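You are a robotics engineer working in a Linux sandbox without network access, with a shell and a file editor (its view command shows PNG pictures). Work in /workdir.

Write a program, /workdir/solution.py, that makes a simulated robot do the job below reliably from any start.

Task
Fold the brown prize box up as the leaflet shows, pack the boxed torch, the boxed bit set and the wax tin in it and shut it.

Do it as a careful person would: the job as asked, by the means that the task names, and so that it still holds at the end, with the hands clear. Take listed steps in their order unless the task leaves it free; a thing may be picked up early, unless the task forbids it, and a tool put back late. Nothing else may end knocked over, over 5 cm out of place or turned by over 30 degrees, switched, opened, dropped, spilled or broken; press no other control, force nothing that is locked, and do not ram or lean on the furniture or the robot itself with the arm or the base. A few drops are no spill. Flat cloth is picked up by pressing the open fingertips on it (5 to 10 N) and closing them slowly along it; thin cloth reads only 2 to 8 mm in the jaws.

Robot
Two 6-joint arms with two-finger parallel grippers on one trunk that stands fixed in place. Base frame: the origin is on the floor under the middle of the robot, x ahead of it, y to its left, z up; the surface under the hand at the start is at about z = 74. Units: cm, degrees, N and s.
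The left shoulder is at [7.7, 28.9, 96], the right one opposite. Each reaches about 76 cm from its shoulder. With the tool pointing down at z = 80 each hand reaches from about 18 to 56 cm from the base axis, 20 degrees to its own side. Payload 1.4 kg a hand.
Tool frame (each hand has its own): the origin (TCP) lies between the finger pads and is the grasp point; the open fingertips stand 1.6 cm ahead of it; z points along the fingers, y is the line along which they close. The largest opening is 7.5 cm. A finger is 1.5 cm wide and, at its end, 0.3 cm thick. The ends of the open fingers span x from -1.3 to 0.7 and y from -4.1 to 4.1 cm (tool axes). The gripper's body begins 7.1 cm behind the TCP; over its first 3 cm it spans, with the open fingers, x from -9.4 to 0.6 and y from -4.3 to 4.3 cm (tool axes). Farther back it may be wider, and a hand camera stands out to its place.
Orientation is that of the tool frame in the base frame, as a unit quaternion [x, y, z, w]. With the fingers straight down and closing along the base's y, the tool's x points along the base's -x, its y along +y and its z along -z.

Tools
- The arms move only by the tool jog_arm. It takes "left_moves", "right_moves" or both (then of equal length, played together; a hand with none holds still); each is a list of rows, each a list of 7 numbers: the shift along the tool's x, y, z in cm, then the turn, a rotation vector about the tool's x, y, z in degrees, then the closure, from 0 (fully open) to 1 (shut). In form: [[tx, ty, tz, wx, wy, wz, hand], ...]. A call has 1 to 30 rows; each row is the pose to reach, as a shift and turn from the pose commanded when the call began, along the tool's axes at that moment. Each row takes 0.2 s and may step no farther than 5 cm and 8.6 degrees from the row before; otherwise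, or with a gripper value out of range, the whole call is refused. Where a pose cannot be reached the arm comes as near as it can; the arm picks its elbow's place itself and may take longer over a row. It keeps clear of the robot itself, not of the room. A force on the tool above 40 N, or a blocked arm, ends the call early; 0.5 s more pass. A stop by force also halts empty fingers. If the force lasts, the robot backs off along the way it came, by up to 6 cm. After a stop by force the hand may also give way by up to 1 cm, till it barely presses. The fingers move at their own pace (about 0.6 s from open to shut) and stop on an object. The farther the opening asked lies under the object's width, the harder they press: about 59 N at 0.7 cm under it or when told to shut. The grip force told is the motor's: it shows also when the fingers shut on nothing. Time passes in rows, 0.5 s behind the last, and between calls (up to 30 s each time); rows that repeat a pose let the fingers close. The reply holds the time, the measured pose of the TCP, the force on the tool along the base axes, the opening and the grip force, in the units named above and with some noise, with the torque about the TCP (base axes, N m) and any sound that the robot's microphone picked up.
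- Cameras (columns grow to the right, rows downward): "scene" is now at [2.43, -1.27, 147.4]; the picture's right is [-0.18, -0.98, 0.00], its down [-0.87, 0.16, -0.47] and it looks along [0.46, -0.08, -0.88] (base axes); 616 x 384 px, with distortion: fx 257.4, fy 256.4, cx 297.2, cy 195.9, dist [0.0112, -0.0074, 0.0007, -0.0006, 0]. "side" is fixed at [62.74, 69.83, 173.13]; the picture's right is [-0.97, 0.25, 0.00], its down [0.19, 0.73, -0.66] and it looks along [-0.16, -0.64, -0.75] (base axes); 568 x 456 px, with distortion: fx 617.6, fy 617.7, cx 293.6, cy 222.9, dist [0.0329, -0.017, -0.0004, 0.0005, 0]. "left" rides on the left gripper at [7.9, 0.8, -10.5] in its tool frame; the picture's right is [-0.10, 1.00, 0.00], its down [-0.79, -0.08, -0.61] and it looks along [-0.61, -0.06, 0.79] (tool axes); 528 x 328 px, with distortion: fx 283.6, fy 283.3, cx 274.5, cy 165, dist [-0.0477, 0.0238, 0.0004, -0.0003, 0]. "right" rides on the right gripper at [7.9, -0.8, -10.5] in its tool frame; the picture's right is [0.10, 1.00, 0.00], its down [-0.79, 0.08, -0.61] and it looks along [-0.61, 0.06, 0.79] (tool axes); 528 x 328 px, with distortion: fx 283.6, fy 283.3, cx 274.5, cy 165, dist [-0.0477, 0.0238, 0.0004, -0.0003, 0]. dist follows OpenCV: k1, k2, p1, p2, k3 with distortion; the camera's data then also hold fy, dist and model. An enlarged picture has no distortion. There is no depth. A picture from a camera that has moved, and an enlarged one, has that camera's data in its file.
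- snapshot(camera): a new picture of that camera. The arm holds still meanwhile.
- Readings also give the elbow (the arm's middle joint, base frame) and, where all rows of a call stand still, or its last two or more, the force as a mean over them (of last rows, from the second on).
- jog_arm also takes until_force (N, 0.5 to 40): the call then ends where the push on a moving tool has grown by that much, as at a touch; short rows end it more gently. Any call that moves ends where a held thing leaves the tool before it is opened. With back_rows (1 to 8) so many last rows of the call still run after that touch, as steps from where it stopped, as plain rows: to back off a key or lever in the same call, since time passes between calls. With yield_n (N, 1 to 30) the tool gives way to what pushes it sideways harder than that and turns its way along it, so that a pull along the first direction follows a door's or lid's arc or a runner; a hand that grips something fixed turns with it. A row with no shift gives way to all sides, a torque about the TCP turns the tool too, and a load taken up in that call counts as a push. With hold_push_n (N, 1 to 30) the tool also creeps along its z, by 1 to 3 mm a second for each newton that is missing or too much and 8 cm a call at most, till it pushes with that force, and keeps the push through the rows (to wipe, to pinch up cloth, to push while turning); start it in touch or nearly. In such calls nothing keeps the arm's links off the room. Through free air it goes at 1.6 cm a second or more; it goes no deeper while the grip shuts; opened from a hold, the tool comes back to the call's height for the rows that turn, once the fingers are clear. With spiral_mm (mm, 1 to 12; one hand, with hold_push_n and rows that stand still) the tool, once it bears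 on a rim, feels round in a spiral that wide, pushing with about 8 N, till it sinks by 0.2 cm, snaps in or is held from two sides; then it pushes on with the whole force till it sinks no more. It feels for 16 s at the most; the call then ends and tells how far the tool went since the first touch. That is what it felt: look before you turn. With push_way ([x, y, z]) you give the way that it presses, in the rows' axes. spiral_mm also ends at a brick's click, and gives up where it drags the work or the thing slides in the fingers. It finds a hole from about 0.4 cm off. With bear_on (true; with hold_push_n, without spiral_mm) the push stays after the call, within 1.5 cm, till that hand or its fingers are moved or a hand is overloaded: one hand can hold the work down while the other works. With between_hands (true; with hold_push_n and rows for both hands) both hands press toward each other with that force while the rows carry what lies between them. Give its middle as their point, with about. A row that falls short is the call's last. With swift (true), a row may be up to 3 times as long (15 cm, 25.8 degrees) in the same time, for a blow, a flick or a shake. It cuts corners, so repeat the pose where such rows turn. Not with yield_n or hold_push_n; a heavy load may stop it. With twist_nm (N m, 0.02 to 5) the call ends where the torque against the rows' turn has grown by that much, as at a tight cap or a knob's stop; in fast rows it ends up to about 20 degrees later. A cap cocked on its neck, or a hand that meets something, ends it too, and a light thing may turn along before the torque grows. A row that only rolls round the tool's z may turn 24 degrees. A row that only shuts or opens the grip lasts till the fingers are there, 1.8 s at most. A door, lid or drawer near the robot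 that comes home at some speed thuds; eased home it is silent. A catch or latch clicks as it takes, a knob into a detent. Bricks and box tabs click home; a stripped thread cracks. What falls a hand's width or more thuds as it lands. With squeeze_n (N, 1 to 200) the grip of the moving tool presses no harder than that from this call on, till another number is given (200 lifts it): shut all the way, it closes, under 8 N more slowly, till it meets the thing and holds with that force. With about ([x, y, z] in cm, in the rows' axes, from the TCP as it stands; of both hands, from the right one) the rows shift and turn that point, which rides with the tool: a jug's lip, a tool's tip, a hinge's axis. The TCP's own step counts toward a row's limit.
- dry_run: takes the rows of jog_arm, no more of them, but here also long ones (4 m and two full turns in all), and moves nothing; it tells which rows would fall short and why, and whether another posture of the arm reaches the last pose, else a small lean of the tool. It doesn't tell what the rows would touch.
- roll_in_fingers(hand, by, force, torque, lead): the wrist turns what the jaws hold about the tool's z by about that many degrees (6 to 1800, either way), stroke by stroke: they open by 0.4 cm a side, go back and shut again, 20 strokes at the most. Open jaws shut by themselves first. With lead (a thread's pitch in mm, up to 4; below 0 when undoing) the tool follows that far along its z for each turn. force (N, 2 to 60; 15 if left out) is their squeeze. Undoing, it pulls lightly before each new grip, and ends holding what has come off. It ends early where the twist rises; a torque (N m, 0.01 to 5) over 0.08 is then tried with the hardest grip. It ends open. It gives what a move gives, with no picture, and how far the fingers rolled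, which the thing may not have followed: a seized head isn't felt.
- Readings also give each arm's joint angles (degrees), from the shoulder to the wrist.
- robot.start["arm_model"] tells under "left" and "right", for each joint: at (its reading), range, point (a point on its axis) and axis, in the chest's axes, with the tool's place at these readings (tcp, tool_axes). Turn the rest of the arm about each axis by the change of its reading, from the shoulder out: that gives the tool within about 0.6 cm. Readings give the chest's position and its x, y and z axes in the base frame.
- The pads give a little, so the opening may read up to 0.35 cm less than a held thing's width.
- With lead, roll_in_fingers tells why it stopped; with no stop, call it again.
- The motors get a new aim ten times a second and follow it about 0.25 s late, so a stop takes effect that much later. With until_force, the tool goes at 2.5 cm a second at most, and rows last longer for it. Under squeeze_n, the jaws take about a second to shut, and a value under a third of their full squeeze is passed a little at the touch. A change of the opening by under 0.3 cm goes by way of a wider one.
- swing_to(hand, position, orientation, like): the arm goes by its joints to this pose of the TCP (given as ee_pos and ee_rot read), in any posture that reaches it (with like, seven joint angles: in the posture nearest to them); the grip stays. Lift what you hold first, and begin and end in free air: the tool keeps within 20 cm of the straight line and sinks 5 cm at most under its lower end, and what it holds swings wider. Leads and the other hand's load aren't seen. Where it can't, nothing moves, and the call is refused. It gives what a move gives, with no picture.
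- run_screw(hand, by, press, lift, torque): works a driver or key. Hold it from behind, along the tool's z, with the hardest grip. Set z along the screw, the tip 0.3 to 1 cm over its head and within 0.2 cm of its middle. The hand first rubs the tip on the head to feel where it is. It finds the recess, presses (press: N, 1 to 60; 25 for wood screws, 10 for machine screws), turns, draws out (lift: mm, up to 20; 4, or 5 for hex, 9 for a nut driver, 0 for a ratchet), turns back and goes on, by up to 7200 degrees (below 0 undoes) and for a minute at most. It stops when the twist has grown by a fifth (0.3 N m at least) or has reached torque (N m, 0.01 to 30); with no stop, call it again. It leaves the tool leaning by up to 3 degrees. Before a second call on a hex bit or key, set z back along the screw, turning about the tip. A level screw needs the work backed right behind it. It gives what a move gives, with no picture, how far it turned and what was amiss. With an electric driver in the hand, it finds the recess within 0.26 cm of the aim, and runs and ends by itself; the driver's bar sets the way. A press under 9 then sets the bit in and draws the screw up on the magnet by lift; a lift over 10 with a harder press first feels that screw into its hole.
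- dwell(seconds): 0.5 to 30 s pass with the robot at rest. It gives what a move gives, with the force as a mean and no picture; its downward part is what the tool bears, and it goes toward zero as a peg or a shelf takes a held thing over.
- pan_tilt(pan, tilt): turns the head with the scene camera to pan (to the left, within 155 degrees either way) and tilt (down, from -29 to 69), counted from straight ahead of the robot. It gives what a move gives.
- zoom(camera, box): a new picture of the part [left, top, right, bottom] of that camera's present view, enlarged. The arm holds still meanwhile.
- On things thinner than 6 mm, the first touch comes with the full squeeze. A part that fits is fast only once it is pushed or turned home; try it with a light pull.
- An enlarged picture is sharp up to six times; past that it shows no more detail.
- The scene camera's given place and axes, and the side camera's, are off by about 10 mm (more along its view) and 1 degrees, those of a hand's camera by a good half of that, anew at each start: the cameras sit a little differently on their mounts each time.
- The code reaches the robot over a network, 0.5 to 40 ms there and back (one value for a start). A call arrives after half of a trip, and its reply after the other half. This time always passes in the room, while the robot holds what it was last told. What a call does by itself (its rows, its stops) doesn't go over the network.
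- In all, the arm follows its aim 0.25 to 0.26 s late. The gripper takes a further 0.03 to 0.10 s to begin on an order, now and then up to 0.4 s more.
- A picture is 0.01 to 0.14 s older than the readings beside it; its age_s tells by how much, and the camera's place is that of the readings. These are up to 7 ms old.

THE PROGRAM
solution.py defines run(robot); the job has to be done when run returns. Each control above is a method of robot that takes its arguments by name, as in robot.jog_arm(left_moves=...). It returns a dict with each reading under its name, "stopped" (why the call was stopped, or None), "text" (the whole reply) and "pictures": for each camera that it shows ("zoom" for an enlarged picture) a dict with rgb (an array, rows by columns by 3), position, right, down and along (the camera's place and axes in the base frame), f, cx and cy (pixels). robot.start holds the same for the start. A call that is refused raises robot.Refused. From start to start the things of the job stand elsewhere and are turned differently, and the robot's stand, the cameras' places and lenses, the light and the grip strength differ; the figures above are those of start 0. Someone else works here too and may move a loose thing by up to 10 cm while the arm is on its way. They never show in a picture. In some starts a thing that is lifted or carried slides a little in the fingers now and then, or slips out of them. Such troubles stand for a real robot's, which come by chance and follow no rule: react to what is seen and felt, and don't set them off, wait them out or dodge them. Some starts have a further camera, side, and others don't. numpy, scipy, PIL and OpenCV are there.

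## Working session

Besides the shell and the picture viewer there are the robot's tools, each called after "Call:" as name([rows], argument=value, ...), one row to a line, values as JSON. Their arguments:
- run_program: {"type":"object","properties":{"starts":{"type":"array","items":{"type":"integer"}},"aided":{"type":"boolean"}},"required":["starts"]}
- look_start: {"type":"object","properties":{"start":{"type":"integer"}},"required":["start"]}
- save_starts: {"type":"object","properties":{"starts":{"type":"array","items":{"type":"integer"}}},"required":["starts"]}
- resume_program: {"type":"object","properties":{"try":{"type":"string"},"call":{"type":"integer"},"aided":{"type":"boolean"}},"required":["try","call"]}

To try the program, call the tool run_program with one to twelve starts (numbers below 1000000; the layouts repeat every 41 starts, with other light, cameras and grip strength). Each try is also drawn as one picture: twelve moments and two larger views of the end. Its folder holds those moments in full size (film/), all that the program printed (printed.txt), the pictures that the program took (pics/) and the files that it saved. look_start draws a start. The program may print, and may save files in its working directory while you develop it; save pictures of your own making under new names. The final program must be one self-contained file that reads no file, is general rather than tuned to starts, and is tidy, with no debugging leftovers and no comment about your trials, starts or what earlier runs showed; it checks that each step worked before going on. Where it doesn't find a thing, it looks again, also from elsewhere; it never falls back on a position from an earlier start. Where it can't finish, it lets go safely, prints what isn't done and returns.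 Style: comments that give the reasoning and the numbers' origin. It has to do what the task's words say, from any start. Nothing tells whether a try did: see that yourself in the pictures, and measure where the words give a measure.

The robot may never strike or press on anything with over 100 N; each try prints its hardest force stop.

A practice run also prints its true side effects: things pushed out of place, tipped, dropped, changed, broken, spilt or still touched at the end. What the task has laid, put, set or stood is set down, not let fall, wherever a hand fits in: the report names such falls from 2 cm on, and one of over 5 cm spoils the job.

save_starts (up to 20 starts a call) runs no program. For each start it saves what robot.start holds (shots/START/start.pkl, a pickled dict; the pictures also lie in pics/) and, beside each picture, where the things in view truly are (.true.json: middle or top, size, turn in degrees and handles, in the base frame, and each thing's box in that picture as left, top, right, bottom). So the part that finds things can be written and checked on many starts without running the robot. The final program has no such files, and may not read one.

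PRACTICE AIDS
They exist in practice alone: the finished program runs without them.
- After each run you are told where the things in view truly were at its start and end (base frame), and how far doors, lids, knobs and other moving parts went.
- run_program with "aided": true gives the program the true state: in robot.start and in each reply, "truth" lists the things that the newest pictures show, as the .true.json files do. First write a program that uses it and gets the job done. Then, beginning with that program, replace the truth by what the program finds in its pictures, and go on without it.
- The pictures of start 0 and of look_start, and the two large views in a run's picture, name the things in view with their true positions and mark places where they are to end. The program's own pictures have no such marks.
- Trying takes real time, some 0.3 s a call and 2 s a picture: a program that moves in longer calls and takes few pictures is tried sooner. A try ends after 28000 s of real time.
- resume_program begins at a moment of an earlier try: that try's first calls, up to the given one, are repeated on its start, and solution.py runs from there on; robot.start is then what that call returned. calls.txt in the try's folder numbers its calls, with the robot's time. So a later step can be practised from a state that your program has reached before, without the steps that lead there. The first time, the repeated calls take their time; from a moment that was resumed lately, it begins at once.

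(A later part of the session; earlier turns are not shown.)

Call:
run_program(starts=[78,79,80,81,82,83,84,85,86,87])

```text
start 78: the program ran to its end; ended at 1097 s after 510 calls; force stops 2, the hardest at 40 N; side effects: none; picture: runs/103_start78/film.png
truly, at the start (base frame, cm): brown prize box middle [41.8, -12.8, 74.1], turned 179.0 degrees; boxed torch middle [58.9, 8.6, 75.3], turned -113.0 degrees; brown prize box inside top [41.8, -13.0, 74.3], turned 179.0 degrees; boxed bit set middle [41.7, 17.0, 75.0], turned 82.0 degrees; wax tin middle [34.6, 23.6, 75.0], turned -17.0 degrees; brown prize box right side middle [31.1, -12.6, 74.1], turned to 0.0 degrees (shut 90.0, open 0.0); brown prize box right back ear middle [30.9, -22.3, 74.1], turned to 0.0 degrees (shut 90.0, open 0.0); brown prize box right front ear middle [31.2, -2.7, 74.1], turned to -0.0 degrees (shut 90.0, open 0.0); brown prize box front wall middle [41.9, -3.1, 74.1], turned to -0.0 degrees (shut 90.0, open 0.0); brown prize box back wall middle [41.6, -22.5, 74.1], turned to -0.0 degrees (shut 90.0, open 0.0); brown prize box wall top middle [42.0, -0.7, 74.1], turned to 0.0 degrees (shut 90.0, open 0.0); brown prize box inner wall middle [42.0, 1.7, 74.1], turned to 0.0 degrees (shut 90.0, open 0.0); brown prize box right lid wing middle [31.7, -31.8, 74.1], turned to 0.0 degrees (shut 90.0, open 0.0); steel ball middle [37.3, 32.0, 75.9], turned -90.0 degrees; brown prize box left side middle [52.5, -13.0, 74.1], turned to 0.0 degrees (shut 90.0, open 0.0); brown prize box lid middle [41.5, -31.7, 74.1], turned to 0.0 degrees (shut 90.0, open 0.0)
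truly, at the end (base frame, cm): brown prize box middle [33.2, -7.5, 74.1], turned -170.0 degrees; boxed torch middle [31.2, -5.5, 75.6], turned 25.0 degrees; brown prize box inside top [33.2, -7.6, 74.3], turned -170.0 degrees; boxed bit set middle [36.6, -9.5, 75.3], turned -156.0 degrees; wax tin middle [30.2, -12.5, 75.3], turned 38.0 degrees; thumb nut middle [30.2, 39.5, 74.6], turned -90.0 degrees; steel ball middle [37.3, 36.0, 75.9], turned -90.0 degrees; steel ball middle [37.3, 40.0, 75.9], turned -90.0 degrees; steel ball middle [37.3, 32.0, 75.9], turned -90.0 degrees; thumb nut middle [30.2, 45.5, 74.6], turned -90.0 degrees; steel ball middle [37.3, 44.0, 75.9], turned -90.0 degrees; teal cell middle [41.5, 33.8, 75.7], turned -90.0 degrees; teal cell middle [41.5, 42.2, 75.7], turned -90.0 degrees; brown prize box right back ear middle [28.2, -15.8, 76.2], turned to 90.1 degrees (shut 90.0, open 0.0); control board middle [46.4, 38.0, 76.8], turned -90.0 degrees; parts rest middle [45.5, 38.0, 74.8], turned -90.0 degrees
truly, parts that move: brown prize box right side turns from 90 (shut) to 0 (open) degrees: 0 at the start, 0 to 135.2 on the way, 89.1 at the end; brown prize box right back ear turns from 90 (shut) to 0 (open) degrees: 0 at the start, -1.2 to 156.3 on the way, 90.1 at the end; brown prize box right front ear turns from 90 (shut) to 0 (open) degrees: -0 at the start, -1.2 to 144.4 on the way, 89.5 at the end; brown prize box front wall turns from 90 (shut) to 0 (open) degrees: -0 at the start, -0.3 to 91.2 on the way, 89.3 at the end; brown prize box back wall turns from 90 (shut) to 0 (open) degrees: -0 at the start, -0.2 to 90.7 on the way, 90.6 at the end; brown prize box wall top turns from 90 (shut) to 0 (open) degrees: 0 at the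 start, -0.2 to 89 on the way, 86.1 at the end; brown prize box inner wall turns from 90 (shut) to 0 (open) degrees: 0 at the start, -2.7 to 121.9 on the way, 92.9 at the end; brown prize box right lid wing turns from 90 (shut) to 0 (open) degrees: 0 at the start, 0 to 133.7 on the way, 86.5 at the end

start 79: the program ran to its end; ended at 1233 s after 577 calls; force stops 0; side effects: none; picture: runs/103_start79/film.png
truly, at the start (base frame, cm): brown prize box middle [50.2, -19.0, 74.1], turned -165.0 degrees; boxed torch middle [52.9, 11.4, 75.3], turned 106.0 degrees; brown prize box inside top [50.2, -19.2, 74.3], turned -165.0 degrees; boxed bit set middle [39.8, 7.7, 75.0], turned 74.0 degrees; wax tin middle [38.1, 20.0, 75.0], turned 113.0 degrees; brown prize box right front ear middle [37.3, -12.3, 74.1], turned to -0.0 degrees (shut 90.0, open 0.0); brown prize box inner wall middle [46.4, -5.1, 74.1], turned to 0.0 degrees (shut 90.0, open 0.0); brown prize box right side middle [39.9, -21.9, 74.1], turned to 0.0 degrees (shut 90.0, open 0.0); steel ball middle [47.3, 27.0, 75.9], turned -90.0 degrees; brown prize box wall top middle [47.0, -7.3, 74.1], turned to 0.0 degrees (shut 90.0, open 0.0); brown prize box front wall middle [47.6, -9.6, 74.1], turned to -0.0 degrees (shut 90.0, open 0.0); steel ball middle [47.3, 31.0, 75.9], turned -90.0 degrees; thumb nut middle [40.2, 34.5, 74.6], turned -90.0 degrees; teal cell middle [51.5, 28.8, 75.7], turned -90.0 degrees; brown prize box right back ear middle [42.4, -31.2, 74.1], turned to 0.0 degrees (shut 90.0, open 0.0); steel ball middle [47.3, 35.0, 75.9], turned -90.0 degrees
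truly, at the end (base frame, cm): brown prize box middle [39.6, -6.6, 74.1], turned -171.0 degrees; boxed torch middle [37.7, -4.4, 75.6], turned -155.0 degrees; brown prize box inside top [39.6, -6.7, 74.3], turned -171.0 degrees; boxed bit set middle [43.9, -9.1, 75.3], turned -82.0 degrees; wax tin middle [35.3, -11.6, 75.3], turned -110.0 degrees; thumb nut middle [40.2, 34.5, 74.6], turned -90.0 degrees; thumb nut middle [40.2, 40.5, 74.6], turned -90.0 degrees; brown prize box right back ear middle [34.4, -14.8, 76.2], turned to 90.1 degrees (shut 90.0, open 0.0); steel ball middle [47.3, 35.0, 75.9], turned -90.0 degrees; steel ball middle [47.3, 39.0, 75.9], turned -90.0 degrees; steel ball middle [47.3, 31.0, 75.9], turned -90.0 degrees; steel ball middle [47.3, 27.0, 75.9], turned -90.0 degrees; brown prize box back wall middle [40.8, -14.1, 76.2], turned to 90.5 degrees (shut 90.0, open 0.0); teal cell middle [51.5, 37.2, 75.7], turned -90.0 degrees; brown prize box right lid wing middle [31.4, -8.1, 76.4], turned to 87.3 degrees (shut 90.0, open 0.0); brown prize box right side middle [31.0, -7.9, 76.2], turned to 89.3 degrees (shut 90.0, open 0.0)
truly, parts that move: brown prize box right front ear turns from 90 (shut) to 0 (open) degrees: -0 at the start, -4.9 to 144.7 on the way, 89.5 at the end; brown prize box inner wall turns from 90 (shut) to 0 (open) degrees: 0 at the start, -1.3 to 122.1 on the way, 96.7 at the end; brown prize box right side turns from 90 (shut) to 0 (open) degrees: 0 at the start, 0 to 138 on the way, 89.3 at the end; brown prize box wall top turns from 90 (shut) to 0 (open) degrees: 0 at the start, -0.3 to 83.2 on the way, 82.2 at the end; brown prize box front wall turns from 90 (shut) to 0 (open) degrees: -0 at the start,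 -0.5 to 90.7 on the way, 89.3 at the end; brown prize box right back ear turns from 90 (shut) to 0 (open) degrees: 0 at the start, -5.1 to 146.9 on the way, 90.1 at the end; brown prize box right lid wing turns from 90 (shut) to 0 (open) degrees: 0 at the start, 0 to 125.4 on the way, 87.3 at the end; brown prize box left front ear turns from 90 (shut) to 0 (open) degrees: -0 at the start, -14.6 to 143 on the way, 89.5 at the end

start 80: the program ran to its end; ended at 1223 s after 577 calls; force stops 3, the hardest at 40 N; side effects: none; picture: runs/103_start80/film.png
truly, at the start (base frame, cm): brown prize box middle [50.2, -17.1, 74.1], turned 166.0 degrees; boxed torch middle [61.0, 6.8, 75.3], turned 116.0 degrees; brown prize box inside top [50.2, -17.3, 74.3], turned 166.0 degrees; boxed bit set middle [65.9, 17.9, 75.0], turned 63.0 degrees; wax tin middle [47.9, 9.3, 75.0], turned 89.0 degrees; brown prize box right side middle [39.9, -14.5, 74.1], turned to 0.0 degrees (shut 90.0, open 0.0); brown prize box right back ear middle [37.5, -23.8, 74.1], turned to 0.0 degrees (shut 90.0, open 0.0); thumb nut middle [40.2, 40.5, 74.6], turned -90.0 degrees; brown prize box right front ear middle [42.4, -4.9, 74.1], turned to -0.0 degrees (shut 90.0, open 0.0); steel ball middle [47.3, 39.0, 75.9], turned -90.0 degrees; brown prize box back wall middle [47.8, -26.6, 74.1], turned to -0.0 degrees (shut 90.0, open 0.0); thumb nut middle [40.2, 34.5, 74.6], turned -90.0 degrees; brown prize box right lid wing middle [36.0, -33.3, 74.1], turned to 0.0 degrees (shut 90.0, open 0.0); steel ball middle [47.3, 35.0, 75.9], turned -90.0 degrees; brown prize box front wall middle [52.7, -7.7, 74.1], turned to -0.0 degrees (shut 90.0, open 0.0); brown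 prize box wall top middle [53.3, -5.4, 74.1], turned to 0.0 degrees (shut 90.0, open 0.0)
truly, at the end (base frame, cm): brown prize box middle [40.2, -5.2, 74.1], turned -169.0 degrees; boxed torch middle [42.8, -9.9, 75.6], turned -169.0 degrees; brown prize box inside top [40.3, -5.4, 74.3], turned -169.0 degrees; boxed bit set middle [36.2, -5.4, 75.3], turned 175.0 degrees; wax tin middle [43.0, -3.1, 75.3], turned 33.0 degrees; thumb nut middle [40.2, 34.5, 74.6], turned -90.0 degrees; thumb nut middle [40.2, 40.5, 74.6], turned -90.0 degrees; steel ball middle [47.3, 35.0, 75.9], turned -90.0 degrees; steel ball middle [47.3, 39.0, 75.9], turned -90.0 degrees; steel ball middle [47.3, 31.0, 75.9], turned -90.0 degrees; steel ball middle [47.3, 27.0, 75.9], turned -90.0 degrees; brown prize box right back ear middle [35.4, -13.5, 76.2], turned to 91.5 degrees (shut 90.0, open 0.0); teal cell middle [51.5, 37.2, 75.7], turned -90.0 degrees; teal cell middle [51.5, 28.8, 75.7], turned -90.0 degrees; brown prize box back wall middle [41.7, -12.7, 76.2], turned to 89.3 degrees (shut 90.0, open 0.0); brown prize box right lid wing middle [32.2, -7.1, 76.4], turned to 87.3 degrees (shut 90.0, open 0.0)
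truly, parts that move: brown prize box right side turns from 90 (shut) to 0 (open) degrees: 0 at the start, 0 to 137.2 on the way, 88.8 at the end; brown prize box right back ear turns from 90 (shut) to 0 (open) degrees: 0 at the start, -3.8 to 151.9 on the way, 91.5 at the end; brown prize box right front ear turns from 90 (shut) to 0 (open) degrees: -0 at the start, -3.7 to 144.5 on the way, 89.5 at the end; brown prize box back wall turns from 90 (shut) to 0 (open) degrees: -0 at the start, -0.4 to 90.7 on the way, 89.3 at the end; brown prize box right lid wing turns from 90 (shut) to 0 (open) degrees: 0 at the start, 0 to 117.2 on the way, 87.3 at the end; brown prize box front wall turns from 90 (shut) to 0 (open) degrees: -0 at the start, -0 to 91.6 on the way, 89.3 at the end; brown prize box wall top turns from 90 (shut) to 0 (open) degrees: 0 at the start, -0.3 to 87.2 on the way, 84.6 at the end; brown prize box lid flap turns from 90 (shut) to 0 (open) degrees: 0 at the start, 0 to 142.2 on the way, 86.7 at the end

start 81: the program ran to its end; ended at 1190 s after 578 calls; force stops 1, the hardest at 40 N; side effects: none; picture: runs/103_start81/film.png
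truly, at the start (base frame, cm): brown prize box middle [36.2, -15.3, 74.1], turned 177.0 degrees; boxed torch middle [39.7, 10.8, 75.3], turned -137.0 degrees; brown prize box inside top [36.2, -15.5, 74.3], turned 177.0 degrees; boxed bit set middle [30.0, 11.6, 75.0], turned 102.0 degrees; wax tin middle [59.6, 3.6, 75.0], turned -149.0 degrees; brown prize box right side middle [25.5, -14.7, 74.1], turned to 0.0 degrees (shut 90.0, open 0.0); brown prize box right front ear middle [26.0, -4.9, 74.1], turned to -0.0 degrees (shut 90.0, open 0.0); brown prize box front wall middle [36.7, -5.6, 74.1], turned to -0.0 degrees (shut 90.0, open 0.0); brown prize box inner wall middle [36.9, -0.8, 74.1], turned to 0.0 degrees (shut 90.0, open 0.0); brown prize box wall top middle [36.8, -3.2, 74.1], turned to 0.0 degrees (shut 90.0, open 0.0); brown prize box right back ear middle [25.0, -24.4, 74.1], turned to 0.0 degrees (shut 90.0, open 0.0); brown prize box back wall middle [35.7, -25.0, 74.1], turned to -0.0 degrees (shut 90.0, open 0.0); brown prize box left side middle [46.9, -15.8, 74.1], turned to 0.0 degrees (shut 90.0, open 0.0); steel ball middle [37.3, 27.0, 75.9], turned -90.0 degrees; brown prize box left front ear middle [47.4, -6.0, 74.1], turned to -0.0 degrees (shut 90.0, open 0.0); brown prize box left back ear middle [46.4, -25.5, 74.1], turned to 0.0 degrees (shut 90.0, open 0.0)
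truly, at the end (base frame, cm): brown prize box middle [33.4, -5.1, 74.1], turned -171.0 degrees; boxed torch middle [34.3, -8.7, 75.6], turned 25.0 degrees; brown prize box inside top [33.4, -5.3, 74.3], turned -171.0 degrees; boxed bit set middle [36.3, -1.6, 75.3], turned -171.0 degrees; wax tin middle [28.6, -4.2, 75.3], turned 92.0 degrees; thumb nut middle [30.2, 34.5, 74.6], turned -90.0 degrees; thumb nut middle [30.2, 40.5, 74.6], turned -90.0 degrees; steel ball middle [37.3, 35.0, 75.9], turned -90.0 degrees; steel ball middle [37.3, 39.0, 75.9], turned -90.0 degrees; steel ball middle [37.3, 31.0, 75.9], turned -90.0 degrees; steel ball middle [37.3, 27.0, 75.9], turned -90.0 degrees; teal cell middle [41.5, 37.2, 75.7], turned -90.0 degrees; teal cell middle [41.5, 28.8, 75.7], turned -90.0 degrees; control board middle [46.4, 33.0, 76.8], turned -90.0 degrees; parts rest middle [45.5, 33.0, 74.8], turned -90.0 degrees; brown prize box back wall middle [34.6, -12.7, 76.2], turned to 90.6 degrees (shut 90.0, open 0.0)
truly, parts that move: brown prize box right side turns from 90 (shut) to 0 (open) degrees: 0 at the start, 0 to 137.1 on the way, 89.1 at the end; brown prize box right front ear turns from 90 (shut) to 0 (open) degrees: -0 at the start, -3.6 to 143.5 on the way, 89.5 at the end; brown prize box front wall turns from 90 (shut) to 0 (open) degrees: -0 at the start, -0.1 to 91.5 on the way, 89.3 at the end; brown prize box inner wall turns from 90 (shut) to 0 (open) degrees: 0 at the start, -2.9 to 124.1 on the way, 95.6 at the end; brown prize box wall top turns from 90 (shut) to 0 (open) degrees: 0 at the start, -0.1 to 84.5 on the way, 83.3 at the end; brown prize box right back ear turns from 90 (shut) to 0 (open) degrees: 0 at the start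, -3.8 to 157.5 on the way, 91.5 at the end; brown prize box back wall turns from 90 (shut) to 0 (open) degrees: -0 at the start, -0.7 to 90.7 on the way, 90.6 at the end; brown prize box left side turns from 90 (shut) to 0 (open) degrees: 0 at the start, 0 to 137.3 on the way, 88.7 at the end

start 82: the program ran to its end; ended at 1253 s after 609 calls; force stops 2, the hardest at 40 N; side effects: none; picture: runs/103_start82/film.png
truly, at the start (base frame, cm): brown prize box middle [49.1, -15.5, 74.1], turned 173.0 degrees; boxed torch middle [52.1, 10.9, 75.3], turned -61.0 degrees; brown prize box inside top [49.0, -15.7, 74.3], turned 173.0 degrees; boxed bit set middle [43.3, 13.5, 75.0], turned 120.0 degrees; wax tin middle [28.7, 2.6, 75.0], turned -83.0 degrees; brown prize box right back ear middle [37.3, -23.9, 74.1], turned to 0.0 degrees (shut 90.0, open 0.0); brown prize box right side middle [38.4, -14.3, 74.1], turned to 0.0 degrees (shut 90.0, open 0.0); brown prize box right lid wing middle [37.1, -33.5, 74.1], turned to 0.0 degrees (shut 90.0, open 0.0); brown prize box back wall middle [47.9, -25.2, 74.1], turned to -0.0 degrees (shut 90.0, open 0.0); steel ball middle [42.3, 27.0, 75.9], turned -90.0 degrees; brown prize box right front ear middle [39.6, -4.5, 74.1], turned to -0.0 degrees (shut 90.0, open 0.0); brown prize box lid middle [46.9, -34.3, 74.1], turned to 0.0 degrees (shut 90.0, open 0.0); steel ball middle [42.3, 31.0, 75.9], turned -90.0 degrees; teal cell middle [46.5, 28.8, 75.7], turned -90.0 degrees; thumb nut middle [35.2, 34.5, 74.6], turned -90.0 degrees; brown prize box front wall middle [50.2, -5.9, 74.1], turned to -0.0 degrees (shut 90.0, open 0.0)
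truly, at the end (base frame, cm): brown prize box middle [35.9, -7.0, 74.1], turned -168.0 degrees; boxed torch middle [33.9, -5.0, 75.6], turned 26.0 degrees; brown prize box inside top [35.9, -7.2, 74.3], turned -168.0 degrees; boxed bit set middle [39.6, -9.3, 75.3], turned 25.0 degrees; wax tin middle [32.6, -12.4, 75.3], turned -102.0 degrees; thumb nut middle [35.2, 34.5, 74.6], turned -90.0 degrees; thumb nut middle [35.2, 40.5, 74.6], turned -90.0 degrees; steel ball middle [42.3, 35.0, 75.9], turned -90.0 degrees; steel ball middle [42.3, 39.0, 75.9], turned -90.0 degrees; steel ball middle [42.3, 31.0, 75.9], turned -90.0 degrees; steel ball middle [42.3, 27.0, 75.9], turned -90.0 degrees; teal cell middle [46.5, 37.2, 75.7], turned -90.0 degrees; teal cell middle [46.5, 28.8, 75.7], turned -90.0 degrees; brown prize box right back ear middle [31.2, -15.5, 76.2], turned to 90.0 degrees (shut 90.0, open 0.0); control board middle [51.4, 33.0, 76.8], turned -90.0 degrees; brown prize box back wall middle [37.5, -14.5, 76.2], turned to 90.6 degrees (shut 90.0, open 0.0)
truly, parts that move: brown prize box right back ear turns from 90 (shut) to 0 (open) degrees: 0 at the start, -3 to 155.5 on the way, 90 at the end; brown prize box right side turns from 90 (shut) to 0 (open) degrees: 0 at the start, 0 to 136.6 on the way, 89.3 at the end; brown prize box right lid wing turns from 90 (shut) to 0 (open) degrees: 0 at the start, 0 to 124.3 on the way, 86.6 at the end; brown prize box back wall turns from 90 (shut) to 0 (open) degrees: -0 at the start, -0.3 to 90.7 on the way, 90.6 at the end; brown prize box right front ear turns from 90 (shut) to 0 (open) degrees: -0 at the start, -2.9 to 143.7 on the way, 89.5 at the end; brown prize box lid turns from 90 (shut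) to 0 (open) degrees: 0 at the start, -0.9 to 92.1 on the way, 92.1 at the end; brown prize box front wall turns from 90 (shut) to 0 (open) degrees: -0 at the start, -0.1 to 91.1 on the way, 89.3 at the end; brown prize box lid flap turns from 90 (shut) to 0 (open) degrees: 0 at the start, 0 to 142 on the way, 88.3 at the end

start 83: the program ran to its end; ended at 1368 s after 646 calls; force stops 1, the hardest at 40 N; side effects: none; picture: runs/103_start83/film.png
truly, at the start (base frame, cm): brown prize box middle [50.6, -4.4, 74.1], turned 169.0 degrees; boxed torch middle [43.5, 27.8, 75.3], turned 159.0 degrees; brown prize box inside top [50.5, -4.6, 74.3], turned 169.0 degrees; boxed bit set middle [41.0, 17.2, 75.0], turned 133.0 degrees; wax tin middle [53.1, 16.5, 75.0], turned 89.0 degrees; brown prize box right back ear middle [38.2, -11.8, 74.1], turned to 0.0 degrees (shut 90.0, open 0.0); brown prize box right side middle [40.1, -2.3, 74.1], turned to 0.0 degrees (shut 90.0, open 0.0); brown prize box right front ear middle [42.1, 7.4, 74.1], turned to -0.0 degrees (shut 90.0, open 0.0); brown prize box right lid wing middle [37.2, -21.3, 74.1], turned to 0.0 degrees (shut 90.0, open 0.0); steel ball middle [47.3, 37.0, 75.9], turned -90.0 degrees; brown prize box inner wall middle [53.4, 9.7, 74.1], turned to 0.0 degrees (shut 90.0, open 0.0); brown prize box back wall middle [48.6, -14.0, 74.1], turned to -0.0 degrees (shut 90.0, open 0.0); brown prize box wall top middle [53.0, 7.4, 74.1], turned to 0.0 degrees (shut 90.0, open 0.0); steel ball middle [47.3, 41.0, 75.9], turned -90.0 degrees; brown prize box front wall middle [52.5, 5.1, 74.1], turned to -0.0 degrees (shut 90.0, open 0.0); teal cell middle [51.5, 38.8, 75.7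], turned -90.0 degrees
truly, at the end (base frame, cm): brown prize box middle [40.2, -4.1, 74.1], turned -168.0 degrees; boxed torch middle [38.6, -1.9, 75.6], turned -154.0 degrees; brown prize box inside top [40.2, -4.3, 74.3], turned -168.0 degrees; boxed bit set middle [44.3, -6.5, 75.3], turned 177.0 degrees; wax tin middle [36.6, -8.6, 75.3], turned 33.0 degrees; thumb nut middle [40.2, 44.5, 74.6], turned -90.0 degrees; thumb nut middle [40.2, 50.5, 74.6], turned -90.0 degrees; steel ball middle [47.3, 37.0, 75.9], turned -90.0 degrees; steel ball middle [47.3, 41.0, 75.9], turned -90.0 degrees; steel ball middle [47.3, 45.0, 75.9], turned -90.0 degrees; brown prize box right back ear middle [35.5, -12.5, 76.2], turned to 91.2 degrees (shut 90.0, open 0.0); steel ball middle [47.3, 49.0, 75.9], turned -90.0 degrees; teal cell middle [51.5, 38.8, 75.7], turned -90.0 degrees; teal cell middle [51.5, 47.2, 75.7], turned -90.0 degrees; brown prize box back wall middle [41.8, -11.6, 76.2], turned to 90.2 degrees (shut 90.0, open 0.0); brown prize box right lid wing middle [32.2, -6.1, 76.4], turned to 87.3 degrees (shut 90.0, open 0.0)
truly, parts that move: brown prize box right back ear turns from 90 (shut) to 0 (open) degrees: 0 at the start, -4.6 to 147.5 on the way, 91.2 at the end; brown prize box right side turns from 90 (shut) to 0 (open) degrees: 0 at the start, 0 to 137.6 on the way, 88.6 at the end; brown prize box right front ear turns from 90 (shut) to 0 (open) degrees: -0 at the start, -4.4 to 145 on the way, 89.5 at the end; brown prize box right lid wing turns from 90 (shut) to 0 (open) degrees: 0 at the start, 0 to 116.8 on the way, 87.3 at the end; brown prize box inner wall turns from 90 (shut) to 0 (open) degrees: 0 at the start, -1 to 124.5 on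 the way, 95.6 at the end; brown prize box back wall turns from 90 (shut) to 0 (open) degrees: -0 at the start, -0.7 to 90.7 on the way, 90.2 at the end; brown prize box wall top turns from 90 (shut) to 0 (open) degrees: 0 at the start, -0.4 to 84.9 on the way, 83.4 at the end; brown prize box front wall turns from 90 (shut) to 0 (open) degrees: -0 at the start, -0.1 to 91 on the way, 89.3 at the end

start 84: the program ran to its end; ended at 1157 s after 535 calls; force stops 2, the hardest at 40 N; side effects: none; picture: runs/103_start84/film.png
truly, at the start (base frame, cm): brown prize box middle [36.6, -7.3, 74.1], turned -177.0 degrees; boxed torch middle [52.9, 19.3, 75.3], turned 51.0 degrees; brown prize box inside top [36.6, -7.4, 74.3], turned -177.0 degrees; boxed bit set middle [33.6, 14.9, 75.0], turned 17.0 degrees; wax tin middle [23.4, 13.2, 75.0], turned -109.0 degrees; brown prize box right side middle [25.9, -7.8, 74.1], turned to 0.0 degrees (shut 90.0, open 0.0); brown prize box right front ear middle [25.4, 2.0, 74.1], turned to -0.0 degrees (shut 90.0, open 0.0); brown prize box front wall middle [36.1, 2.5, 74.1], turned to -0.0 degrees (shut 90.0, open 0.0); brown prize box wall top middle [36.0, 4.8, 74.1], turned to 0.0 degrees (shut 90.0, open 0.0); brown prize box right back ear middle [26.5, -17.5, 74.1], turned to 0.0 degrees (shut 90.0, open 0.0); steel ball middle [32.3, 32.0, 75.9], turned -90.0 degrees; brown prize box inner wall middle [35.9, 7.2, 74.1], turned to 0.0 degrees (shut 90.0, open 0.0); teal cell middle [36.5, 33.8, 75.7], turned -90.0 degrees; brown prize box back wall middle [37.2, -17.0, 74.1], turned to -0.0 degrees (shut 90.0, open 0.0); steel ball middle [32.3, 36.0, 75.9], turned -90.0 degrees; control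 board middle [41.4, 38.0, 76.8], turned -90.0 degrees
truly, at the end (base frame, cm): brown prize box middle [32.7, -8.7, 74.1], turned -172.0 degrees; boxed torch middle [30.6, -6.5, 75.6], turned -155.0 degrees; brown prize box inside top [32.7, -8.8, 74.3], turned -172.0 degrees; boxed bit set middle [30.5, -12.7, 75.3], turned 24.0 degrees; wax tin middle [37.4, -10.7, 75.3], turned -129.0 degrees; steel ball middle [32.3, 36.0, 75.9], turned -90.0 degrees; steel ball middle [32.3, 40.0, 75.9], turned -90.0 degrees; steel ball middle [32.3, 32.0, 75.9], turned -90.0 degrees; thumb nut middle [25.2, 39.5, 74.6], turned -90.0 degrees; steel ball middle [32.3, 44.0, 75.9], turned -90.0 degrees; teal cell middle [36.5, 33.8, 75.7], turned -90.0 degrees; thumb nut middle [25.2, 45.5, 74.6], turned -90.0 degrees; teal cell middle [36.5, 42.2, 75.7], turned -90.0 degrees; control board middle [41.4, 38.0, 76.8], turned -90.0 degrees; parts rest middle [40.5, 38.0, 74.8], turned -90.0 degrees; brown prize box right back ear middle [27.4, -16.8, 76.2], turned to 90.0 degrees (shut 90.0, open 0.0)
truly, parts that move: brown prize box right side turns from 90 (shut) to 0 (open) degrees: 0 at the start, 0 to 136.5 on the way, 89.2 at the end; brown prize box right front ear turns from 90 (shut) to 0 (open) degrees: -0 at the start, -2.8 to 143.8 on the way, 89.5 at the end; brown prize box front wall turns from 90 (shut) to 0 (open) degrees: -0 at the start, -0 to 91 on the way, 89.3 at the end; brown prize box wall top turns from 90 (shut) to 0 (open) degrees: 0 at the start, -0.4 to 82 on the way, 81.2 at the end; brown prize box right back ear turns from 90 (shut) to 0 (open) degrees: 0 at the start, -3 to 154.2 on the way, 90 at the end; brown prize box inner wall turns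 from 90 (shut) to 0 (open) degrees: 0 at the start, -1.6 to 124.4 on the way, 97.7 at the end; brown prize box back wall turns from 90 (shut) to 0 (open) degrees: -0 at the start, -1.2 to 90.7 on the way, 90.6 at the end; brown prize box right lid wing turns from 90 (shut) to 0 (open) degrees: 0 at the start, 0 to 133.7 on the way, 87.3 at the end

start 85: the program ran to its end; ended at 1301 s after 634 calls; force stops 4, the hardest at 40 N; side effects: none; picture: runs/103_start85/film.png
truly, at the start (base frame, cm): brown prize box middle [44.1, -9.5, 74.1], turned 164.0 degrees; boxed torch middle [60.5, 13.4, 75.3], turned -9.0 degrees; brown prize box inside top [44.1, -9.6, 74.3], turned 164.0 degrees; boxed bit set middle [48.6, 12.7, 75.0], turned 90.0 degrees; wax tin middle [38.0, 15.5, 75.0], turned -103.0 degrees; steel ball middle [42.3, 27.0, 75.9], turned -90.0 degrees; steel ball middle [42.3, 31.0, 75.9], turned -90.0 degrees; teal cell middle [46.5, 28.8, 75.7], turned -90.0 degrees; brown prize box right front ear middle [36.6, 3.0, 74.1], turned to -0.0 degrees (shut 90.0, open 0.0); thumb nut middle [35.2, 34.5, 74.6], turned -90.0 degrees; steel ball middle [42.3, 35.0, 75.9], turned -90.0 degrees; brown prize box inner wall middle [48.1, 4.4, 74.1], turned to 0.0 degrees (shut 90.0, open 0.0); brown prize box wall top middle [47.5, 2.2, 74.1], turned to 0.0 degrees (shut 90.0, open 0.0); brown prize box right back ear middle [31.2, -15.8, 74.1], turned to 0.0 degrees (shut 90.0, open 0.0); brown prize box right side middle [33.8, -6.5, 74.1], turned to 0.0 degrees (shut 90.0, open 0.0); control board middle [51.4, 33.0, 76.8], turned -90.0 degrees
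truly, at the end (base frame, cm): brown prize box middle [34.7, -3.2, 74.1], turned -164.0 degrees; boxed torch middle [37.8, -7.5, 75.6], turned 16.0 degrees; brown prize box inside top [34.7, -3.4, 74.3], turned -164.0 degrees; boxed bit set middle [32.1, -2.9, 75.3], turned 107.0 degrees; wax tin middle [37.3, -0.3, 75.3], turned -179.0 degrees; thumb nut middle [35.2, 34.5, 74.6], turned -90.0 degrees; thumb nut middle [35.2, 40.5, 74.6], turned -90.0 degrees; steel ball middle [42.3, 35.0, 75.9], turned -90.0 degrees; steel ball middle [42.3, 39.0, 75.9], turned -90.0 degrees; steel ball middle [42.3, 31.0, 75.9], turned -90.0 degrees; steel ball middle [42.3, 27.0, 75.9], turned -90.0 degrees; teal cell middle [46.5, 37.2, 75.7], turned -90.0 degrees; teal cell middle [46.5, 28.8, 75.7], turned -90.0 degrees; control board middle [51.4, 33.0, 76.8], turned -90.0 degrees; parts rest middle [50.5, 33.0, 74.8], turned -90.0 degrees; brown prize box back wall middle [36.8, -10.6, 76.2], turned to 90.6 degrees (shut 90.0, open 0.0)
truly, parts that move: brown prize box right front ear turns from 90 (shut) to 0 (open) degrees: -0 at the start, -4.7 to 145.9 on the way, 89.5 at the end; brown prize box inner wall turns from 90 (shut) to 0 (open) degrees: 0 at the start, -0.9 to 121.3 on the way, 91.7 at the end; brown prize box wall top turns from 90 (shut) to 0 (open) degrees: 0 at the start, -0.3 to 89.3 on the way, 87.3 at the end; brown prize box right back ear turns from 90 (shut) to 0 (open) degrees: 0 at the start, -4.9 to 147.5 on the way, 90 at the end; brown prize box right side turns from 90 (shut) to 0 (open) degrees: 0 at the start, 0 to 137.8 on the way, 89.1 at the end; brown prize box lid flap turns from 90 (shut) to 0 (open) degrees: 0 at the start, 0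 to 133 on the way, 88.3 at the end; brown prize box right lid wing turns from 90 (shut) to 0 (open) degrees: 0 at the start, 0 to 125.5 on the way, 86.4 at the end; brown prize box lid turns from 90 (shut) to 0 (open) degrees: 0 at the start, -0.9 to 92.1 on the way, 92.1 at the end

start 86: the program ran to its end; ended at 1054 s after 485 calls; force stops 0; side effects: none; picture: runs/103_start86/film.png
truly, at the start (base frame, cm): brown prize box middle [38.7, -6.0, 74.1], turned -178.0 degrees; boxed torch middle [57.4, 26.3, 75.3], turned -166.0 degrees; brown prize box inside top [38.7, -6.2, 74.3], turned -178.0 degrees; boxed bit set middle [50.1, 18.5, 75.0], turned 159.0 degrees; wax tin middle [36.0, 24.6, 75.0], turned -71.0 degrees; brown prize box right side middle [28.0, -6.3, 74.1], turned to 0.0 degrees (shut 90.0, open 0.0); brown prize box right back ear middle [28.3, -16.0, 74.1], turned to 0.0 degrees (shut 90.0, open 0.0); brown prize box back wall middle [39.0, -15.8, 74.1], turned to -0.0 degrees (shut 90.0, open 0.0); brown prize box right front ear middle [27.7, 3.5, 74.1], turned to -0.0 degrees (shut 90.0, open 0.0); brown prize box front wall middle [38.4, 3.7, 74.1], turned to -0.0 degrees (shut 90.0, open 0.0); brown prize box wall top middle [38.4, 6.1, 74.1], turned to 0.0 degrees (shut 90.0, open 0.0); brown prize box left side middle [49.4, -5.7, 74.1], turned to 0.0 degrees (shut 90.0, open 0.0); steel ball middle [42.3, 37.0, 75.9], turned -90.0 degrees; brown prize box inner wall middle [38.3, 8.4, 74.1], turned to 0.0 degrees (shut 90.0, open 0.0); brown prize box right lid wing middle [29.5, -25.5, 74.1], turned to 0.0 degrees (shut 90.0, open 0.0); brown prize box lid middle [39.3, -25.0, 74.1], turned to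 0.0 degrees (shut 90.0, open 0.0)
truly, at the end (base frame, cm): brown prize box middle [35.2, -6.4, 74.1], turned -170.0 degrees; boxed torch middle [36.2, -11.3, 75.6], turned -171.0 degrees; brown prize box inside top [35.2, -6.6, 74.3], turned -170.0 degrees; boxed bit set middle [37.5, -3.6, 75.3], turned -170.0 degrees; wax tin middle [30.5, -6.4, 75.3], turned 97.0 degrees; thumb nut middle [35.2, 44.5, 74.6], turned -90.0 degrees; steel ball middle [42.3, 37.0, 75.9], turned -90.0 degrees; steel ball middle [42.3, 41.0, 75.9], turned -90.0 degrees; steel ball middle [42.3, 45.0, 75.9], turned -90.0 degrees; thumb nut middle [35.2, 50.5, 74.6], turned -90.0 degrees; steel ball middle [42.3, 49.0, 75.9], turned -90.0 degrees; brown prize box right back ear middle [30.2, -14.7, 76.2], turned to 92.0 degrees (shut 90.0, open 0.0); teal cell middle [46.5, 38.8, 75.7], turned -90.0 degrees; teal cell middle [46.5, 47.2, 75.7], turned -90.0 degrees; brown prize box back wall middle [36.5, -13.9, 76.2], turned to 90.6 degrees (shut 90.0, open 0.0); control board middle [51.4, 43.0, 76.8], turned -90.0 degrees
truly, parts that move: brown prize box right side turns from 90 (shut) to 0 (open) degrees: 0 at the start, 0 to 136.9 on the way, 88.8 at the end; brown prize box right back ear turns from 90 (shut) to 0 (open) degrees: 0 at the start, -3.6 to 148.1 on the way, 92 at the end; brown prize box back wall turns from 90 (shut) to 0 (open) degrees: -0 at the start, -0.4 to 90.7 on the way, 90.6 at the end; brown prize box right front ear turns from 90 (shut) to 0 (open) degrees: -0 at the start, -3.4 to 144.2 on the way, 89.5 at the end; brown prize box front wall turns from 90 (shut) to 0 (open) degrees: -0 at the start, -0 to 91.1 on the way, 89.3 at the end; brown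 prize box wall top turns from 90 (shut) to 0 (open) degrees: 0 at the start, -0.3 to 87.1 on the way, 84.6 at the end; brown prize box left side turns from 90 (shut) to 0 (open) degrees: 0 at the start, 0 to 137.2 on the way, 88.8 at the end; brown prize box inner wall turns from 90 (shut) to 0 (open) degrees: 0 at the start, -0.7 to 122.8 on the way, 94.4 at the end

start 87: the program ran to its end; ended at 1396 s after 712 calls; force stops 0; side effects: none; picture: runs/103_start87/film.png
truly, at the start (base frame, cm): brown prize box middle [44.5, -18.5, 74.1], turned 177.0 degrees; boxed torch middle [57.9, 14.8, 75.3], turned -135.0 degrees; brown prize box inside top [44.5, -18.6, 74.3], turned 177.0 degrees; boxed bit set middle [42.7, 14.7, 75.0], turned 172.0 degrees; wax tin middle [44.6, 4.7, 75.0], turned 171.0 degrees; brown prize box right side middle [33.8, -17.9, 74.1], turned to 0.0 degrees (shut 90.0, open 0.0); thumb nut middle [40.2, 40.5, 74.6], turned -90.0 degrees; brown prize box right front ear middle [34.3, -8.1, 74.1], turned to -0.0 degrees (shut 90.0, open 0.0); brown prize box right back ear middle [33.3, -27.6, 74.1], turned to 0.0 degrees (shut 90.0, open 0.0); thumb nut middle [40.2, 34.5, 74.6], turned -90.0 degrees; steel ball middle [47.3, 39.0, 75.9], turned -90.0 degrees; brown prize box front wall middle [45.0, -8.7, 74.1], turned to -0.0 degrees (shut 90.0, open 0.0); brown prize box back wall middle [44.0, -28.2, 74.1], turned to -0.0 degrees (shut 90.0, open 0.0); brown prize box wall top middle [45.1, -6.4, 74.1], turned to 0.0 degrees (shut 90.0, open 0.0); steel ball middle [47.3, 35.0, 75.9], turned -90.0 degrees; brown prize box inner wall middle [45.2, -4.0, 74.1], turned to 0.0 degrees (shut 90.0, open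 0.0)
truly, at the end (base frame, cm): brown prize box middle [37.9, -7.2, 74.1], turned -174.0 degrees; boxed torch middle [38.9, -10.5, 75.6], turned -158.0 degrees; brown prize box inside top [37.9, -7.3, 74.3], turned -174.0 degrees; boxed bit set middle [40.3, -3.8, 75.3], turned -173.0 degrees; wax tin middle [32.8, -5.7, 75.3], turned 122.0 degrees; thumb nut middle [40.2, 34.5, 74.6], turned -90.0 degrees; thumb nut middle [40.2, 40.5, 74.6], turned -90.0 degrees; brown prize box right back ear middle [32.4, -15.1, 76.2], turned to 89.9 degrees (shut 90.0, open 0.0); steel ball middle [47.3, 35.0, 75.9], turned -90.0 degrees; steel ball middle [47.3, 39.0, 75.9], turned -90.0 degrees; steel ball middle [47.3, 31.0, 75.9], turned -90.0 degrees; steel ball middle [47.3, 27.0, 75.9], turned -90.0 degrees; brown prize box back wall middle [38.7, -14.8, 76.2], turned to 90.5 degrees (shut 90.0, open 0.0); teal cell middle [51.5, 37.2, 75.7], turned -90.0 degrees; brown prize box right lid wing middle [29.7, -8.3, 76.4], turned to 87.3 degrees (shut 90.0, open 0.0); teal cell middle [51.5, 28.8, 75.7], turned -90.0 degrees
truly, parts that move: brown prize box right side turns from 90 (shut) to 0 (open) degrees: 0 at the start, 0 to 138.8 on the way, 89.7 at the end; brown prize box right front ear turns from 90 (shut) to 0 (open) degrees: -0 at the start, -6.3 to 144 on the way, 89.5 at the end; brown prize box right back ear turns from 90 (shut) to 0 (open) degrees: 0 at the start, -6.5 to 147.2 on the way, 89.9 at the end; brown prize box front wall turns from 90 (shut) to 0 (open) degrees: -0 at the start, -0.2 to 91.8 on the way, 89.3 at the end; brown prize box back wall turns from 90 (shut) to 0 (open) degrees: -0 at the start, -0.4 to 90.7 on the way, 90.5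 at the end; brown prize box wall top turns from 90 (shut) to 0 (open) degrees: 0 at the start, -0.3 to 83.5 on the way, 81.7 at the end; brown prize box inner wall turns from 90 (shut) to 0 (open) degrees: 0 at the start, -0.7 to 123.3 on the way, 97.2 at the end; brown prize box right lid wing turns from 90 (shut) to 0 (open) degrees: 0 at the start, 0 to 125.5 on the way, 87.3 at the end
```

```bash
cd /workdir && cp solution.py tmp/solution_103.py && cat runs/103_*/printed.txt; ls runs/103_start78 runs/103_start78/film; python - <<'E'
import glob,cv2,numpy as np
ims=[]
for n in list(range(78,88)):
    f=sorted(glob.glob(f'/workdir/runs/103_start{n}/pics/*zoom*.png'))[-1]
    im=cv2.resize(cv2.imread(f),(480,300)); cv2.putText(im,str(n)+' '+f.split('/')[-1][:3],(5,20),0,0.7,(0,255,255),2); ims.append(im)
ims+=[ims[0]*0]*2
cv2.imwrite('/workdir/tmp/ends103.png',np.vstack([np.hstack(ims[k:k+3]) for k in range(0,12,3)]))
E
grep -ih "thud\|left the tool\|heard" runs/103_*/calls.txt | cut -d' ' -f4- | sort | uniq -c | sort -rn | head
```

```text
runs/103_start78:
calls.txt
film
film.png
pics
printed.txt
solution.py

runs/103_start78/film:
00_0s.png
01_40s.png
02_97s.png
03_169s.png
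04_267s.png
05_379s.png
06_505s.png
07_589s.png
08_693s.png
09_860s.png
10_985s.png
11_1097s.png
```

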